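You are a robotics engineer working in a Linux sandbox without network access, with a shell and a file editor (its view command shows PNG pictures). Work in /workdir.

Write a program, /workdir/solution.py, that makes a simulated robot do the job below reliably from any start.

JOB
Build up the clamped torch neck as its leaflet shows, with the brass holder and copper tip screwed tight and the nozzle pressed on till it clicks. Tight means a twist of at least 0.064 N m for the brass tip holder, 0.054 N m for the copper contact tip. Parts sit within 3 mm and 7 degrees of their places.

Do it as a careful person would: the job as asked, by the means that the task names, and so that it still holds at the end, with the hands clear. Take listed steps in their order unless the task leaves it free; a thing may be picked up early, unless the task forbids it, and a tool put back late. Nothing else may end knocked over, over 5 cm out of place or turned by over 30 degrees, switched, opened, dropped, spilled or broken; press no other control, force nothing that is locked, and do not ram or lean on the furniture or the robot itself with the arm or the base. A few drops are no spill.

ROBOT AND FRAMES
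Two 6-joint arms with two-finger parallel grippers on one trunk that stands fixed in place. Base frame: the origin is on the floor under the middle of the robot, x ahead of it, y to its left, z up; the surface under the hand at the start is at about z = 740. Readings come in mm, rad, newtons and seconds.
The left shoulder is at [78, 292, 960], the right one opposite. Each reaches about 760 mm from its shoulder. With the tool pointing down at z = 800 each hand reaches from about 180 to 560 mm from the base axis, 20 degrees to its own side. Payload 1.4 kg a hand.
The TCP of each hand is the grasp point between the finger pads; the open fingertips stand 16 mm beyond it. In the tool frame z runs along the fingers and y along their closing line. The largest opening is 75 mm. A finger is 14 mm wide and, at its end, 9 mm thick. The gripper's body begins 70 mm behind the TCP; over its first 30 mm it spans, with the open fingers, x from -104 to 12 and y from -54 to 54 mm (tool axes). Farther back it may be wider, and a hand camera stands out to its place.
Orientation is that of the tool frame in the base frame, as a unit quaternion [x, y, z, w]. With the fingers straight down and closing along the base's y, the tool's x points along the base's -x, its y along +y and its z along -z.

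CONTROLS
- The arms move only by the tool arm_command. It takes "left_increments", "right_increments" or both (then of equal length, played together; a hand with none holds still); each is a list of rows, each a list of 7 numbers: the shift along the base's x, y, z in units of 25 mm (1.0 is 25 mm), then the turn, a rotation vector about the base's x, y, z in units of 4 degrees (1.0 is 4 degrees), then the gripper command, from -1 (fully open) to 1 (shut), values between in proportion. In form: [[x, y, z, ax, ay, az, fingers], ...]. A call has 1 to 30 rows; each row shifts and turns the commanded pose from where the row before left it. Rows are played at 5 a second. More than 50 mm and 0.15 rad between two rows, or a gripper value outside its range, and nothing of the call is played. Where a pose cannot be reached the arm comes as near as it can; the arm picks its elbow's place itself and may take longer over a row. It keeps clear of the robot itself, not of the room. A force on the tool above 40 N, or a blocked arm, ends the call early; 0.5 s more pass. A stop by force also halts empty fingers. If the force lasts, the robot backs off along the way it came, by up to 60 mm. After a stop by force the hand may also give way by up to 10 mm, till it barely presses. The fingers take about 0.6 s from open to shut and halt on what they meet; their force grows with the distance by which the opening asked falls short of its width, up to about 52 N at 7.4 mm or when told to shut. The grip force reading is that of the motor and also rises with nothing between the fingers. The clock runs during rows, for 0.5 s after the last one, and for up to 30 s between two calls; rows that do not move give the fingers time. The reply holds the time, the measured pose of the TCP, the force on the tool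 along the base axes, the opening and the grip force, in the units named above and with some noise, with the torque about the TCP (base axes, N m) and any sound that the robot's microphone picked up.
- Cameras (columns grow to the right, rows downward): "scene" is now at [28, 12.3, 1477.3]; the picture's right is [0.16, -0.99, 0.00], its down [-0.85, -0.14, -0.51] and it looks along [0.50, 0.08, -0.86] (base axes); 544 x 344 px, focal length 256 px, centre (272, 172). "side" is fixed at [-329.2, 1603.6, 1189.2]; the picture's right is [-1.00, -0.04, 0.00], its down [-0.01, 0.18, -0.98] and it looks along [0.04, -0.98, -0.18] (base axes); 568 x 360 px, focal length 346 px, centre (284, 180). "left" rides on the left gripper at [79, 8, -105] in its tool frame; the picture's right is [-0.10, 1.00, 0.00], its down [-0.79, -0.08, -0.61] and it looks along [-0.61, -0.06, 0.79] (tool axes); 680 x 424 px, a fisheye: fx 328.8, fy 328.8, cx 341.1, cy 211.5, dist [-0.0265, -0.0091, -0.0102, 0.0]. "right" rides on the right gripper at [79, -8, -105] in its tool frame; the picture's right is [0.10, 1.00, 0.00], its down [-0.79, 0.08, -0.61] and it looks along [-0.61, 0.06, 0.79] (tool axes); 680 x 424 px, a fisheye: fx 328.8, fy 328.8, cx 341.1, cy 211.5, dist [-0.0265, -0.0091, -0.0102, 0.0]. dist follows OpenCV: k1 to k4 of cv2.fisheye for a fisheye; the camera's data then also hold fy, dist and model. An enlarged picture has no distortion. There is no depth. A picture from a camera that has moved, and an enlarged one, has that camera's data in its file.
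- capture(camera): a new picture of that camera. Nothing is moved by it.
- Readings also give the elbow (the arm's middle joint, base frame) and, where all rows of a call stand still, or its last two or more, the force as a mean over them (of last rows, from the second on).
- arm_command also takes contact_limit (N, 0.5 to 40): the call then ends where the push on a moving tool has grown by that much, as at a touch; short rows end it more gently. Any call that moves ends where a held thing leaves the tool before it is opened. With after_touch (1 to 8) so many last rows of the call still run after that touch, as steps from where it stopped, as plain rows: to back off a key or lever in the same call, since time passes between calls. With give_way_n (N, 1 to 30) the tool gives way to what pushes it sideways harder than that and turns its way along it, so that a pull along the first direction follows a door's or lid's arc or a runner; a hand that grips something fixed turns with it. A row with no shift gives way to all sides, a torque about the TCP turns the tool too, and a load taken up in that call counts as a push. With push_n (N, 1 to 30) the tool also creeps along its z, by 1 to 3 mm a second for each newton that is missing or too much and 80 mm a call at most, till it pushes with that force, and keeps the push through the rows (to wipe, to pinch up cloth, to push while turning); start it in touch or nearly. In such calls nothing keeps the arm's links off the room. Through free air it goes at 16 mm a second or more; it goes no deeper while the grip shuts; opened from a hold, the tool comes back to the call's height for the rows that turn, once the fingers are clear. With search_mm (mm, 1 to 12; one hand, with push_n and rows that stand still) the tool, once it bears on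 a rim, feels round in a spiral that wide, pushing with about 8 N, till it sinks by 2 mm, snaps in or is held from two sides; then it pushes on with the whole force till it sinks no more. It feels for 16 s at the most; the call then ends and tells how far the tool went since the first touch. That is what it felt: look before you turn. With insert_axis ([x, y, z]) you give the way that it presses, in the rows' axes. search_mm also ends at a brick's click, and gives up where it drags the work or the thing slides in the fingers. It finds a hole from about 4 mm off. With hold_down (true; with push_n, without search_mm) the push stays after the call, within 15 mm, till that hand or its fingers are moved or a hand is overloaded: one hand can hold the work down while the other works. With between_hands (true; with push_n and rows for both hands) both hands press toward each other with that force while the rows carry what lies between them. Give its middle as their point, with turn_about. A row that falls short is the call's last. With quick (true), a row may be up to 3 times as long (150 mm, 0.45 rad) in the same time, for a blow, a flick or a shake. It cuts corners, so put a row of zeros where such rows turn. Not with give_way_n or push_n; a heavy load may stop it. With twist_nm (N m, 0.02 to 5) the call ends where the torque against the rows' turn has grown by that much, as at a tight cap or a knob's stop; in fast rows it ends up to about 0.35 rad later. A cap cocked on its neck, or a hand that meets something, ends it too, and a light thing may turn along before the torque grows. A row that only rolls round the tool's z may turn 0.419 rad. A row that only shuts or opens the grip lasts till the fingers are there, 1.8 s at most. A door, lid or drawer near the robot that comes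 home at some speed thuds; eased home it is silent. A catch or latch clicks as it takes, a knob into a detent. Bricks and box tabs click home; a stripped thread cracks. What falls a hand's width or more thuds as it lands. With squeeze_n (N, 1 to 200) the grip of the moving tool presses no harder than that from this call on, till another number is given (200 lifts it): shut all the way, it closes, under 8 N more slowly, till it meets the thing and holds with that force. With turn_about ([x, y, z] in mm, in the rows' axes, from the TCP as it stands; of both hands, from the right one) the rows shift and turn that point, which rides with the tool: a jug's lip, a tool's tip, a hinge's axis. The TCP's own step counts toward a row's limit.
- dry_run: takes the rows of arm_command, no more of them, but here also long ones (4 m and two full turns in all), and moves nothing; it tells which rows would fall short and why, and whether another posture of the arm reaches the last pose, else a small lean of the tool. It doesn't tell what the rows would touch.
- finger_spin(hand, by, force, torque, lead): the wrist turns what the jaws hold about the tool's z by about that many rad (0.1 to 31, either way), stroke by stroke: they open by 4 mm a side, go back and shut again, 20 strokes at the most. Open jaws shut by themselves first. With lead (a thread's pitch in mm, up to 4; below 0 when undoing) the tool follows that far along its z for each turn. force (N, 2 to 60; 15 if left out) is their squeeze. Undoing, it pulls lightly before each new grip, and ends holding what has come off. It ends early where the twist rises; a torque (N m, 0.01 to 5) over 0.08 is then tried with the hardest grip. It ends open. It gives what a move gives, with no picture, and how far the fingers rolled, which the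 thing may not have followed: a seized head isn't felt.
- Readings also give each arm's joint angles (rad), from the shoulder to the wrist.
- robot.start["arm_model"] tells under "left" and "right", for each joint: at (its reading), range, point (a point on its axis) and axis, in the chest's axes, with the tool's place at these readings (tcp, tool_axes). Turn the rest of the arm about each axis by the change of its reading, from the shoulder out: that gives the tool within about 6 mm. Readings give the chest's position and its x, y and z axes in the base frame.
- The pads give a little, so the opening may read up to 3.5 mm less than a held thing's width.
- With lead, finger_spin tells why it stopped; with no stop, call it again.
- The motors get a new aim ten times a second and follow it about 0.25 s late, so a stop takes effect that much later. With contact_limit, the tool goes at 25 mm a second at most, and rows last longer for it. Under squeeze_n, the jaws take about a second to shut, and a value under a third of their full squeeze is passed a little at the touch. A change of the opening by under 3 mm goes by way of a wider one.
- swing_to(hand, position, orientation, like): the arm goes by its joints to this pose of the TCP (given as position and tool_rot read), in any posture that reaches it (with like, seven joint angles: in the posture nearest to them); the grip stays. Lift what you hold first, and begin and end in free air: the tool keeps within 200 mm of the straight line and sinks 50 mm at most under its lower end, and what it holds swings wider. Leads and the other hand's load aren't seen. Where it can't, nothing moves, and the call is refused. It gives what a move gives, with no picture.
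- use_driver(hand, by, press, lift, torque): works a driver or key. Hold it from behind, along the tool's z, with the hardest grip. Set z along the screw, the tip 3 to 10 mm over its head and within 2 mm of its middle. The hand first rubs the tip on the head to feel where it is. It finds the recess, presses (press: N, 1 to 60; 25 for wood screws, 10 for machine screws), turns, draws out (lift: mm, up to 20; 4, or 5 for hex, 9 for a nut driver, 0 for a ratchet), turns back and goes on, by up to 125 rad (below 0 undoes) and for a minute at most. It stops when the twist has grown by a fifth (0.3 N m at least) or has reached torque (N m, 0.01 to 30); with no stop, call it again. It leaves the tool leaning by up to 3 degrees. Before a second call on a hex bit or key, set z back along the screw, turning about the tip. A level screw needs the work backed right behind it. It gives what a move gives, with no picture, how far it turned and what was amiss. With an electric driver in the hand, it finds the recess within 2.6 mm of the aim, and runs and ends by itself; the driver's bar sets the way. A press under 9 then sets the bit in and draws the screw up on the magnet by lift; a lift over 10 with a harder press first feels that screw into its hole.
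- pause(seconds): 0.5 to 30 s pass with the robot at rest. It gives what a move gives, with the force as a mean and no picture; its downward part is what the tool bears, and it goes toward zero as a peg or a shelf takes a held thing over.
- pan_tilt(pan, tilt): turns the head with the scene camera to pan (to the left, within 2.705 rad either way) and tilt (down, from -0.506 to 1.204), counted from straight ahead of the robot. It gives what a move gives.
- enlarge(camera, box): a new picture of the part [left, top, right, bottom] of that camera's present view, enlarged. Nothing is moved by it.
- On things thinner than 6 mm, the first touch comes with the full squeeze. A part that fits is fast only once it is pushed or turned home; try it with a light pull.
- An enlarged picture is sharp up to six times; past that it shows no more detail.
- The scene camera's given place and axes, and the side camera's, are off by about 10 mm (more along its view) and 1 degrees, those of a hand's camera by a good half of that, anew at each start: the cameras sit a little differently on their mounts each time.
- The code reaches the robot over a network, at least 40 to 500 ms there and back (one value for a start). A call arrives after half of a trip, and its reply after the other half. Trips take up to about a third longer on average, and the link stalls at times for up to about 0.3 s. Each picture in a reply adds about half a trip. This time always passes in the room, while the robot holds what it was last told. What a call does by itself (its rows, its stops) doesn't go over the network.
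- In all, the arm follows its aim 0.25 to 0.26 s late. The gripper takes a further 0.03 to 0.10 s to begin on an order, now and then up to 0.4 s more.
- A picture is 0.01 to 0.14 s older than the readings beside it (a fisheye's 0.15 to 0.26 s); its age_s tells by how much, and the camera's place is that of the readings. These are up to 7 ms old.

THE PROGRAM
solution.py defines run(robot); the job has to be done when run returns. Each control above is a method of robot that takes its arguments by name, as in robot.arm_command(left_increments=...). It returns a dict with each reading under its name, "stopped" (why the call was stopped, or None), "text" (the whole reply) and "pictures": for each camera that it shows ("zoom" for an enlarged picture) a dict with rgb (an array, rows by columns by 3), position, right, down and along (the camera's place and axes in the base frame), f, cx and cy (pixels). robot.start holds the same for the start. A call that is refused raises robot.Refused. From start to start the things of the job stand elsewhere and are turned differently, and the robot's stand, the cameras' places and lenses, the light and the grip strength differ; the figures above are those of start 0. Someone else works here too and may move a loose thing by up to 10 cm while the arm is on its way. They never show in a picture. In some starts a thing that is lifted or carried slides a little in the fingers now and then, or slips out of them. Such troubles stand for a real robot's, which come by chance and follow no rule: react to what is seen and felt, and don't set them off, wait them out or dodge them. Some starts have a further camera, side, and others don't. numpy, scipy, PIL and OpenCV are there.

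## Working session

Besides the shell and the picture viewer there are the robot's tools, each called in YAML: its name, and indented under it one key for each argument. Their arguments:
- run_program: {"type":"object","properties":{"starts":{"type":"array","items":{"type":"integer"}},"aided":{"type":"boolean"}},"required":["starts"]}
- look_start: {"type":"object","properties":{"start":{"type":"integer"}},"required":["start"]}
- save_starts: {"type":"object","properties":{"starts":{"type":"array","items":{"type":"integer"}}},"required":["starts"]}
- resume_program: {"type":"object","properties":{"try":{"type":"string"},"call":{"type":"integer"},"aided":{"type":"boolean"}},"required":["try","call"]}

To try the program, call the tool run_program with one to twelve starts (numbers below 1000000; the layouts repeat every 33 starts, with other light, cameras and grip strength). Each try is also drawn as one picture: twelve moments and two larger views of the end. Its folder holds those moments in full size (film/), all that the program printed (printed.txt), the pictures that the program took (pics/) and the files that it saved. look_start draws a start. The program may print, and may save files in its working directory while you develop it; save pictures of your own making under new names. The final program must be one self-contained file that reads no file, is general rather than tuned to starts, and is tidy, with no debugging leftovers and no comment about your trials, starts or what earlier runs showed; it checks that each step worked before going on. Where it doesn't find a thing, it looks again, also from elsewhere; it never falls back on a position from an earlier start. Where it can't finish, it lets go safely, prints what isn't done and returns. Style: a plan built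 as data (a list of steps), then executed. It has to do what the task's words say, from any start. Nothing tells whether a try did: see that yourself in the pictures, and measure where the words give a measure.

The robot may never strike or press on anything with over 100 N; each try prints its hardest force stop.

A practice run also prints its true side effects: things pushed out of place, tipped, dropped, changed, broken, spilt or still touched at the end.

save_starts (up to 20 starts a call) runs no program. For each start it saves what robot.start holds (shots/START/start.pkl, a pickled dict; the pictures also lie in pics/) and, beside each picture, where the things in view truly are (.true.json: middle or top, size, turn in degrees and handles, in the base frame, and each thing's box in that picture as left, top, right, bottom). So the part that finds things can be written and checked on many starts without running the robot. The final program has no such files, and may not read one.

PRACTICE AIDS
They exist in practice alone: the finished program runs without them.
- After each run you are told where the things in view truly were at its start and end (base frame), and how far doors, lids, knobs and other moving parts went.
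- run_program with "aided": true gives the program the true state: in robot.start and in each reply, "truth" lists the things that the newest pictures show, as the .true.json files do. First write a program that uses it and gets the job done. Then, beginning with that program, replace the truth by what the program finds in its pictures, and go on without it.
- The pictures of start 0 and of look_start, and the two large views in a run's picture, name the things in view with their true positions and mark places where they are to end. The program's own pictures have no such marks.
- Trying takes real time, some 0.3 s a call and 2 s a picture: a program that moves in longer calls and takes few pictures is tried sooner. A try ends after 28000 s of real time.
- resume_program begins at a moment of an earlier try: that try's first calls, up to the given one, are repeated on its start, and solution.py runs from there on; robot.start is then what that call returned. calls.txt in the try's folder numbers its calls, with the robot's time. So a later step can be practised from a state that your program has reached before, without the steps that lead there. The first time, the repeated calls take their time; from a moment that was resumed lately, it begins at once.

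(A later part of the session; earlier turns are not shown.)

run_program:
  starts: [363,365,367,370,371,373,375,377,381,383,388,394]

```text
start 363: the program ran to its end; ended at 742 s after 542 calls; force stops 0; side effects: none; picture: runs/071_start363/film.png
truly, at the start (base frame, mm): insulator ring middle [408.0, 93.0, 746.0], turned -136.0 degrees; gas diffuser middle [459.0, 75.0, 752.0], turned -45.0 degrees; brass tip holder middle [443.0, -22.0, 765.0], turned -133.0 degrees; copper contact tip middle [357.0, -93.0, 757.0], turned 73.0 degrees; conical nozzle middle [393.0, 172.0, 778.0], turned 147.0 degrees; yellow control lead middle [407.0, -370.0, 745.0]; blue peg board middle [421.0, -129.0, 753.0], turned -94.0 degrees; yellow plug middle [523.0, -340.0, 749.0], turned -90.0 degrees; black power lead middle [408.0, -505.0, 746.0]; yellow plug middle [523.0, -400.0, 749.0], turned -90.0 degrees; black plug middle [523.0, -475.0, 751.0], turned -90.0 degrees; black plug middle [523.0, -535.0, 751.0], turned -90.0 degrees
truly, at the end (base frame, mm): insulator ring middle [556.0, -25.0, 861.0], turned -107.0 degrees; gas diffuser middle [556.0, -25.0, 895.0], turned -16.0 degrees; brass tip holder middle [556.0, -25.0, 896.0], turned -59.0 degrees; copper contact tip middle [556.0, -25.0, 918.0], turned 72.0 degrees; conical nozzle middle [555.0, -25.0, 905.0], turned 163.0 degrees
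Done: raise the arms out of the head's view
Done: find the neck and the parts
Done: slide the insulator ring over the neck
Done: set the brass tip holder on the stud
Done: screw the brass tip holder tight
Done: slide the gas diffuser over the holder
Done: set the copper contact tip in the holder
The copper contact tip resists a twist of 0.170 N m.
Done: screw the copper contact tip tight
Done: slide the nozzle over the tip
Done: press the nozzle on till it clicks
Done: take the hands away

start 365: the program ran to its end; ended at 984 s after 560 calls; force stops 0; side effects: none; picture: runs/071_start365/film.png
truly, at the start (base frame, mm): insulator ring middle [322.0, 7.0, 746.0], turned 49.0 degrees; gas diffuser middle [448.0, -128.0, 752.0], turned -61.0 degrees; brass tip holder middle [483.0, -89.0, 753.0], turned -92.0 degrees; copper contact tip middle [322.0, 208.0, 757.0], turned 84.0 degrees; conical nozzle middle [470.0, 28.0, 778.0], turned 122.0 degrees; blue peg board middle [404.0, 39.0, 753.0], turned -90.0 degrees; yellow control lead middle [407.0, -270.0, 745.0]; yellow plug middle [523.0, -240.0, 749.0], turned -90.0 degrees; yellow plug middle [523.0, -300.0, 749.0], turned -90.0 degrees; black power lead middle [408.0, -405.0, 746.0]; black plug middle [523.0, -375.0, 751.0], turned -90.0 degrees
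truly, at the end (base frame, mm): insulator ring middle [556.0, 75.0, 861.0], turned 117.0 degrees; gas diffuser middle [556.0, 75.0, 895.0], turned -21.0 degrees; copper contact tip middle [556.0, 75.0, 918.0], turned 17.0 degrees; conical nozzle middle [555.0, 75.0, 905.0], turned 100.0 degrees
Done: raise the arms out of the head's view
Done: find the neck and the parts
Done: slide the insulator ring over the neck
Done: set the brass tip holder on the stud
Done: screw the brass tip holder tight
Trouble: the gas diffuser is not where it was.
Done: slide the gas diffuser over the holder
Done: set the copper contact tip in the holder
The copper contact tip resists a twist of 0.160 N m.
Done: screw the copper contact tip tight
Done: slide the nozzle over the tip
Done: press the nozzle on till it clicks
Done: take the hands away

start 367: the program ran to its end; ended at 768 s after 560 calls; force stops 0; side effects: none; picture: runs/071_start367/film.png
truly, at the start (base frame, mm): insulator ring middle [327.0, -151.0, 746.0], turned -155.0 degrees; gas diffuser middle [482.0, -207.0, 752.0], turned -54.0 degrees; brass tip holder middle [333.0, 147.0, 753.0], turned -125.0 degrees; copper contact tip middle [533.0, 55.0, 757.0], turned 137.0 degrees; conical nozzle middle [427.0, 134.0, 778.0], turned -172.0 degrees; yellow control lead middle [407.0, -370.0, 745.0]; yellow plug middle [523.0, -340.0, 749.0], turned -90.0 degrees; black power lead middle [408.0, -505.0, 746.0]; yellow plug middle [523.0, -400.0, 749.0], turned -90.0 degrees; black plug middle [523.0, -475.0, 751.0], turned -90.0 degrees; blue peg board middle [406.0, -45.0, 753.0], turned -90.0 degrees; black plug middle [523.0, -535.0, 751.0], turned -90.0 degrees
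truly, at the end (base frame, mm): insulator ring middle [557.0, -25.0, 861.0], turned -63.0 degrees; gas diffuser middle [556.0, -25.0, 895.0], turned -24.0 degrees; brass tip holder middle [556.0, -25.0, 896.0], turned 180.0 degrees; copper contact tip middle [556.0, -25.0, 918.0], turned 151.0 degrees; conical nozzle middle [557.0, -25.0, 905.0], turned -142.0 degrees
Done: raise the arms out of the head's view
Done: find the neck and the parts
Trouble: the insulator ring is not where it was.
Done: slide the insulator ring over the neck
Done: set the brass tip holder on the stud
Done: screw the brass tip holder tight
Done: slide the gas diffuser over the holder
Done: set the copper contact tip in the holder
The copper contact tip resists a twist of 0.142 N m.
Done: screw the copper contact tip tight
Done: slide the nozzle over the tip
Done: press the nozzle on till it clicks
Done: take the hands away

start 370: the program ran to its end; ended at 884 s after 548 calls; force stops 0; side effects: none; picture: runs/071_start370/film.png
truly, at the start (base frame, mm): insulator ring middle [340.0, 24.0, 746.0], turned -92.0 degrees; gas diffuser middle [472.0, -124.0, 752.0], turned 175.0 degrees; brass tip holder middle [337.0, -213.0, 753.0], turned 180.0 degrees; copper contact tip middle [355.0, 78.0, 757.0], turned -46.0 degrees; conical nozzle middle [486.0, 99.0, 778.0], turned 34.0 degrees; yellow control lead middle [407.0, -370.0, 745.0]; yellow plug middle [523.0, -340.0, 749.0], turned -90.0 degrees; black power lead middle [408.0, -505.0, 746.0]; yellow plug middle [523.0, -400.0, 749.0], turned -90.0 degrees; black plug middle [523.0, -475.0, 751.0], turned -90.0 degrees; blue peg board middle [406.0, -45.0, 753.0], turned -90.0 degrees; black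 plug middle [523.0, -535.0, 751.0], turned -90.0 degrees
truly, at the end (base frame, mm): insulator ring middle [556.0, -24.0, 861.0], turned -106.0 degrees; gas diffuser middle [556.0, -25.0, 895.0], turned -170.0 degrees; brass tip holder middle [556.0, -25.0, 896.0], turned 119.0 degrees; copper contact tip middle [556.0, -25.0, 918.0], turned -61.0 degrees; conical nozzle middle [556.0, -25.0, 905.0], turned 64.0 degrees
Done: raise the arms out of the head's view
Done: find the neck and the parts
Done: slide the insulator ring over the neck
Done: set the brass tip holder on the stud
Done: screw the brass tip holder tight
Done: slide the gas diffuser over the holder
Done: set the copper contact tip in the holder
The copper contact tip resists a twist of 0.146 N m.
Done: screw the copper contact tip tight
Done: slide the nozzle over the tip
Done: press the nozzle on till it clicks
Done: take the hands away

start 371: the program ran to its end; ended at 838 s after 545 calls; force stops 0; side effects: none; picture: runs/071_start371/film.png
truly, at the start (base frame, mm): insulator ring middle [401.0, 63.0, 753.0], turned 15.0 degrees; gas diffuser middle [371.0, 44.0, 750.0], turned -130.0 degrees; brass tip holder middle [563.0, 71.0, 753.0], turned -97.0 degrees; copper contact tip middle [291.0, -100.0, 757.0], turned 93.0 degrees; conical nozzle middle [373.0, 113.0, 778.0], turned 114.0 degrees; yellow control lead middle [168.0, -196.0, 745.0]; yellow plug middle [271.0, -257.0, 749.0], turned -135.0 degrees; blue peg board middle [453.0, 71.0, 753.0], turned -128.0 degrees; yellow plug middle [229.0, -299.0, 749.0], turned -135.0 degrees; black plug middle [176.0, -352.0, 751.0], turned -135.0 degrees; black power lead middle [73.0, -292.0, 746.0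]; black plug middle [133.0, -395.0, 751.0], turned -135.0 degrees; leaflet middle [647.0, -212.0, 873.0], turned -116.0 degrees
truly, at the end (base frame, mm): insulator ring middle [517.0, -57.0, 861.0], turned -81.0 degrees; gas diffuser middle [516.0, -57.0, 895.0], turned -94.0 degrees; brass tip holder middle [517.0, -57.0, 896.0], turned -91.0 degrees; copper contact tip middle [517.0, -57.0, 918.0], turned 31.0 degrees; conical nozzle middle [515.0, -58.0, 905.0], turned 112.0 degrees
Done: raise the arms out of the head's view
Done: find the neck and the parts
Trouble: there is no clear way for the right arm.
Done: slide the insulator ring over the neck
Done: set the brass tip holder on the stud
Done: screw the brass tip holder tight
Done: slide the gas diffuser over the holder
Done: set the copper contact tip in the holder
The copper contact tip resists a twist of 0.140 N m.
Done: screw the copper contact tip tight
Done: slide the nozzle over the tip
Done: press the nozzle on till it clicks
Done: take the hands away

start 373: the program ran to its end; ended at 789 s after 540 calls; force stops 0; side effects: none; picture: runs/071_start373/film.png
truly, at the start (base frame, mm): insulator ring middle [384.0, 208.0, 746.0], turned 117.0 degrees; gas diffuser middle [427.0, -144.0, 752.0], turned 61.0 degrees; brass tip holder middle [446.0, 76.0, 753.0], turned -21.0 degrees; copper contact tip middle [283.0, -128.0, 757.0], turned -67.0 degrees; conical nozzle middle [362.0, -200.0, 778.0], turned 62.0 degrees; blue peg board middle [356.0, 5.0, 753.0], turned -90.0 degrees; yellow control lead middle [357.0, -320.0, 745.0]; yellow plug middle [473.0, -290.0, 749.0], turned -90.0 degrees; yellow plug middle [473.0, -350.0, 749.0], turned -90.0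 degrees; black power lead middle [358.0, -455.0, 746.0]
truly, at the end (base frame, mm): insulator ring middle [506.0, 25.0, 861.0], turned 69.0 degrees; gas diffuser middle [506.0, 24.0, 895.0], turned 119.0 degrees; brass tip holder middle [506.0, 25.0, 896.0], turned -62.0 degrees; copper contact tip middle [506.0, 25.0, 918.0], turned 35.0 degrees; conical nozzle middle [507.0, 24.0, 905.0], turned 134.0 degrees
Done: raise the arms out of the head's view
Done: find the neck and the parts
Done: slide the insulator ring over the neck
Done: set the brass tip holder on the stud
Done: screw the brass tip holder tight
Done: slide the gas diffuser over the holder
Done: set the copper contact tip in the holder
The copper contact tip resists a twist of 0.124 N m.
Done: screw the copper contact tip tight
Done: slide the nozzle over the tip
Done: press the nozzle on till it clicks
Done: take the hands away

start 375: the program ran to its end; ended at 1385 s after 835 calls; force stops 0; side effects: none; picture: runs/071_start375/film.png
truly, at the start (base frame, mm): insulator ring middle [578.0, 41.0, 746.0], turned -51.0 degrees; gas diffuser middle [465.0, -35.0, 752.0], turned -115.0 degrees; brass tip holder middle [336.0, -61.0, 746.0], turned -132.0 degrees; copper contact tip middle [418.0, 0.0, 757.0], turned -154.0 degrees; conical nozzle middle [313.0, 69.0, 778.0], turned -87.0 degrees; blue peg board middle [375.0, 37.0, 753.0], turned -136.0 degrees; yellow control lead middle [168.0, -196.0, 745.0]; yellow plug middle [271.0, -257.0, 749.0], turned -135.0 degrees; yellow plug middle [229.0, -299.0, 749.0], turned -135.0 degrees; black plug middle [176.0, -352.0, 751.0], turned -135.0 degrees; leaflet middle [617.0, -199.0, 873.0], turned -140.0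 degrees
truly, at the end (base frame, mm): insulator ring middle [517.0, -58.0, 861.0], turned -16.0 degrees; brass tip holder middle [517.0, -57.0, 896.0], turned 149.0 degrees; copper contact tip middle [517.0, -57.0, 918.0], turned -127.0 degrees; conical nozzle middle [517.0, -57.0, 905.0], turned -118.0 degrees
Done: raise the arms out of the head's view
Done: find the neck and the parts
Done: slide the insulator ring over the neck
Done: set the brass tip holder on the stud
Trouble: the brass tip holder is upside down.
Done: screw the brass tip holder tight
Done: slide the gas diffuser over the holder
Done: set the copper contact tip in the holder
The copper contact tip resists a twist of 0.173 N m.
Done: screw the copper contact tip tight
Done: slide the nozzle over the tip
Done: press the nozzle on till it clicks
Done: take the hands away

start 377: the program ran to its end; ended at 1067 s after 611 calls; force stops 0; side effects: none; picture: runs/071_start377/film.png
truly, at the start (base frame, mm): insulator ring middle [575.0, 217.0, 746.0], turned 26.0 degrees; gas diffuser middle [311.0, -51.0, 752.0], turned 0.0 degrees; brass tip holder middle [498.0, -65.0, 753.0], turned 174.0 degrees; copper contact tip middle [494.0, 187.0, 757.0], turned 40.0 degrees; conical nozzle middle [379.0, 82.0, 778.0], turned 75.0 degrees; yellow control lead middle [238.0, -196.0, 745.0]; yellow plug middle [342.0, -257.0, 749.0], turned -135.0 degrees; blue peg board middle [467.0, 35.0, 753.0], turned -135.0 degrees; yellow plug middle [299.0, -299.0, 749.0], turned -135.0 degrees; black power lead middle [143.0, -292.0, 746.0]; black plug middle [246.0, -352.0, 751.0], turned -135.0 degrees; black plug middle [204.0, -395.0, 751.0], turned -135.0 degrees
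truly, at the end (base frame, mm): insulator ring middle [588.0, -57.0, 861.0], turned 67.0 degrees; gas diffuser middle [588.0, -57.0, 895.0], turned -77.0 degrees; brass tip holder middle [588.0, -57.0, 896.0], turned 176.0 degrees; copper contact tip middle [588.0, -57.0, 918.0], turned 4.0 degrees; conical nozzle middle [589.0, -57.0, 905.0], turned 74.0 degrees
Done: raise the arms out of the head's view
Done: find the neck and the parts
Done: slide the insulator ring over the neck
Done: set the brass tip holder on the stud
Done: screw the brass tip holder tight
Done: slide the gas diffuser over the holder
Done: set the copper contact tip in the holder
The copper contact tip resists a twist of 0.134 N m.
Done: screw the copper contact tip tight
Done: slide the nozzle over the tip
Done: press the nozzle on till it clicks
Done: take the hands away

start 381: the program ran to its end; ended at 2042 s after 965 calls; force stops 0; side effects: none; picture: runs/071_start381/film.png
truly, at the start (base frame, mm): insulator ring middle [345.0, 268.0, 746.0], turned 146.0 degrees; gas diffuser middle [283.0, -74.0, 752.0], turned -110.0 degrees; brass tip holder middle [341.0, -14.0, 746.0], turned -123.0 degrees; copper contact tip middle [464.0, 254.0, 757.0], turned 114.0 degrees; conical nozzle middle [450.0, 165.0, 778.0], turned 77.0 degrees; black plug middle [473.0, -325.0, 751.0], turned -90.0 degrees; black power lead middle [358.0, -355.0, 746.0]; yellow plug middle [473.0, -250.0, 749.0], turned -90.0 degrees; yellow control lead middle [357.0, -220.0, 745.0]; black plug middle [473.0, -385.0, 751.0], turned -90.0 degrees; yellow plug middle [473.0, -190.0, 749.0], turned -90.0 degrees; red plug middle [473.0, -460.0, 748.0], turned -90.0 degrees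; blue peg board middle [383.0, 14.0, 753.0], turned -89.0 degrees
truly, at the end (base frame, mm): insulator ring middle [506.0, 125.0, 861.0], turned 144.0 degrees; gas diffuser middle [506.0, 125.0, 895.0], turned -34.0 degrees; brass tip holder middle [506.0, 125.0, 896.0], turned -171.0 degrees; copper contact tip middle [506.0, 125.0, 918.0], turned -16.0 degrees; conical nozzle middle [505.0, 125.0, 906.0], turned 53.0 degrees
Done: raise the arms out of the head's view
Done: find the neck and the parts
Trouble: the insulator ring is not where it was.
Trouble: the insulator ring lies badly in the fingers.
Done: slide the insulator ring over the neck
Trouble: the brass tip holder is not where it was.
Done: set the brass tip holder on the stud
Done: screw the brass tip holder tight
Trouble: the gas diffuser is not where it was.
Done: slide the gas diffuser over the holder
Trouble: the copper contact tip is not where it was.
Trouble: the copper contact tip is not where it was.
Trouble: there is no clear way for the right arm.
Trouble: the fingers have missed the copper contact tip.
Done: set the copper contact tip in the holder
The copper contact tip resists a twist of 0.124 N m.
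Done: screw the copper contact tip tight
Done: slide the nozzle over the tip
Done: press the nozzle on till it clicks
Done: take the hands away

start 383: the program ran to its end; ended at 903 s after 542 calls; force stops 0; side effects: none; picture: runs/071_start383/film.png
truly, at the start (base frame, mm): insulator ring middle [395.0, 137.0, 746.0], turned 119.0 degrees; gas diffuser middle [281.0, 442.0, 752.0], turned 164.0 degrees; brass tip holder middle [366.0, 199.0, 753.0], turned 180.0 degrees; copper contact tip middle [308.0, 244.0, 757.0], turned 26.0 degrees; conical nozzle middle [367.0, 361.0, 778.0], turned -120.0 degrees; blue peg board middle [354.0, 291.0, 753.0], turned -45.0 degrees; black power lead middle [681.0, -33.0, 746.0]; leaflet middle [617.0, 557.0, 873.0], turned -34.0 degrees; yellow control lead middle [585.0, 62.0, 745.0]
truly, at the end (base frame, mm): insulator ring middle [447.0, 411.0, 861.0], turned 135.0 degrees; gas diffuser middle [446.0, 411.0, 895.0], turned 91.0 degrees; brass tip holder middle [446.0, 411.0, 896.0], turned 167.0 degrees; copper contact tip middle [446.0, 411.0, 918.0], turned -16.0 degrees; conical nozzle middle [445.0, 411.0, 905.0], turned -43.0 degrees
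Done: raise the arms out of the head's view
Done: find the neck and the parts
Done: slide the insulator ring over the neck
Done: set the brass tip holder on the stud
Done: screw the brass tip holder tight
Done: slide the gas diffuser over the holder
Done: set the copper contact tip in the holder
The copper contact tip resists a twist of 0.135 N m.
Done: screw the copper contact tip tight
Done: slide the nozzle over the tip
Done: press the nozzle on till it clicks
Done: take the hands away

start 388: the program ran to its end; ended at 1286 s after 732 calls; force stops 0; side effects: none; picture: runs/071_start388/film.png
truly, at the start (base frame, mm): insulator ring middle [336.0, -94.0, 754.0], turned -91.0 degrees; gas diffuser middle [401.0, 70.0, 749.0], turned -28.0 degrees; brass tip holder middle [457.0, -173.0, 753.0], turned 97.0 degrees; copper contact tip middle [493.0, -190.0, 757.0], turned -112.0 degrees; conical nozzle middle [482.0, 14.0, 778.0], turned 48.0 degrees; yellow control lead middle [407.0, -370.0, 745.0]; blue peg board middle [382.0, -114.0, 753.0], turned -83.0 degrees; yellow plug middle [523.0, -340.0, 749.0], turned -90.0 degrees; black power lead middle [408.0, -505.0, 746.0]; yellow plug middle [523.0, -400.0, 749.0], turned -90.0 degrees; black plug middle [523.0, -475.0, 751.0], turned -90.0 degrees; black plug middle [523.0, -535.0, 751.0], turned -90.0 degrees
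truly, at the end (base frame, mm): insulator ring middle [556.0, -25.0, 861.0], turned -168.0 degrees; gas diffuser middle [556.0, -25.0, 895.0], turned 59.0 degrees; brass tip holder middle [556.0, -25.0, 896.0], turned 118.0 degrees; copper contact tip middle [556.0, -25.0, 918.0], turned -84.0 degrees; conical nozzle middle [556.0, -25.0, 905.0], turned 62.0 degrees
Done: raise the arms out of the head's view
Done: find the neck and the parts
Done: slide the insulator ring over the neck
Done: set the brass tip holder on the stud
Done: screw the brass tip holder tight
Trouble: the gas diffuser is not where it was.
Trouble: the right arm stopped short: out of reach.
Done: slide the gas diffuser over the holder
Done: set the copper contact tip in the holder
The copper contact tip resists a twist of 0.136 N m.
Done: screw the copper contact tip tight
Done: slide the nozzle over the tip
Done: press the nozzle on till it clicks
Done: take the hands away

start 394: the program ran to its end; ended at 775 s after 551 calls; force stops 0; side effects: none; picture: runs/071_start394/film.png
truly, at the start (base frame, mm): insulator ring middle [459.0, 54.0, 746.0], turned -14.0 degrees; gas diffuser middle [347.0, 173.0, 749.0], turned -45.0 degrees; brass tip holder middle [256.0, 178.0, 753.0], turned -7.0 degrees; copper contact tip middle [306.0, 183.0, 757.0], turned 64.0 degrees; conical nozzle middle [474.0, 240.0, 778.0], turned -1.0 degrees; blue peg board middle [355.0, 252.0, 753.0], turned -44.0 degrees; black power lead middle [681.0, -104.0, 746.0]; yellow control lead middle [585.0, -9.0, 745.0]; leaflet middle [605.0, 452.0, 873.0], turned -29.0 degrees
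truly, at the end (base frame, mm): insulator ring middle [447.0, 340.0, 861.0], turned -8.0 degrees; gas diffuser middle [446.0, 340.0, 895.0], turned 81.0 degrees; brass tip holder middle [446.0, 340.0, 896.0], turned 97.0 degrees; copper contact tip middle [446.0, 340.0, 918.0], turned 160.0 degrees; conical nozzle middle [445.0, 340.0, 905.0], turned -39.0 degrees
Done: raise the arms out of the head's view
Done: find the neck and the parts
Done: slide the insulator ring over the neck
Done: set the brass tip holder on the stud
Done: screw the brass tip holder tight
Done: slide the gas diffuser over the holder
Done: set the copper contact tip in the holder
The copper contact tip resists a twist of 0.165 N m.
Done: screw the copper contact tip tight
Done: slide the nozzle over the tip
Done: press the nozzle on till it clicks
Done: take the hands away
```

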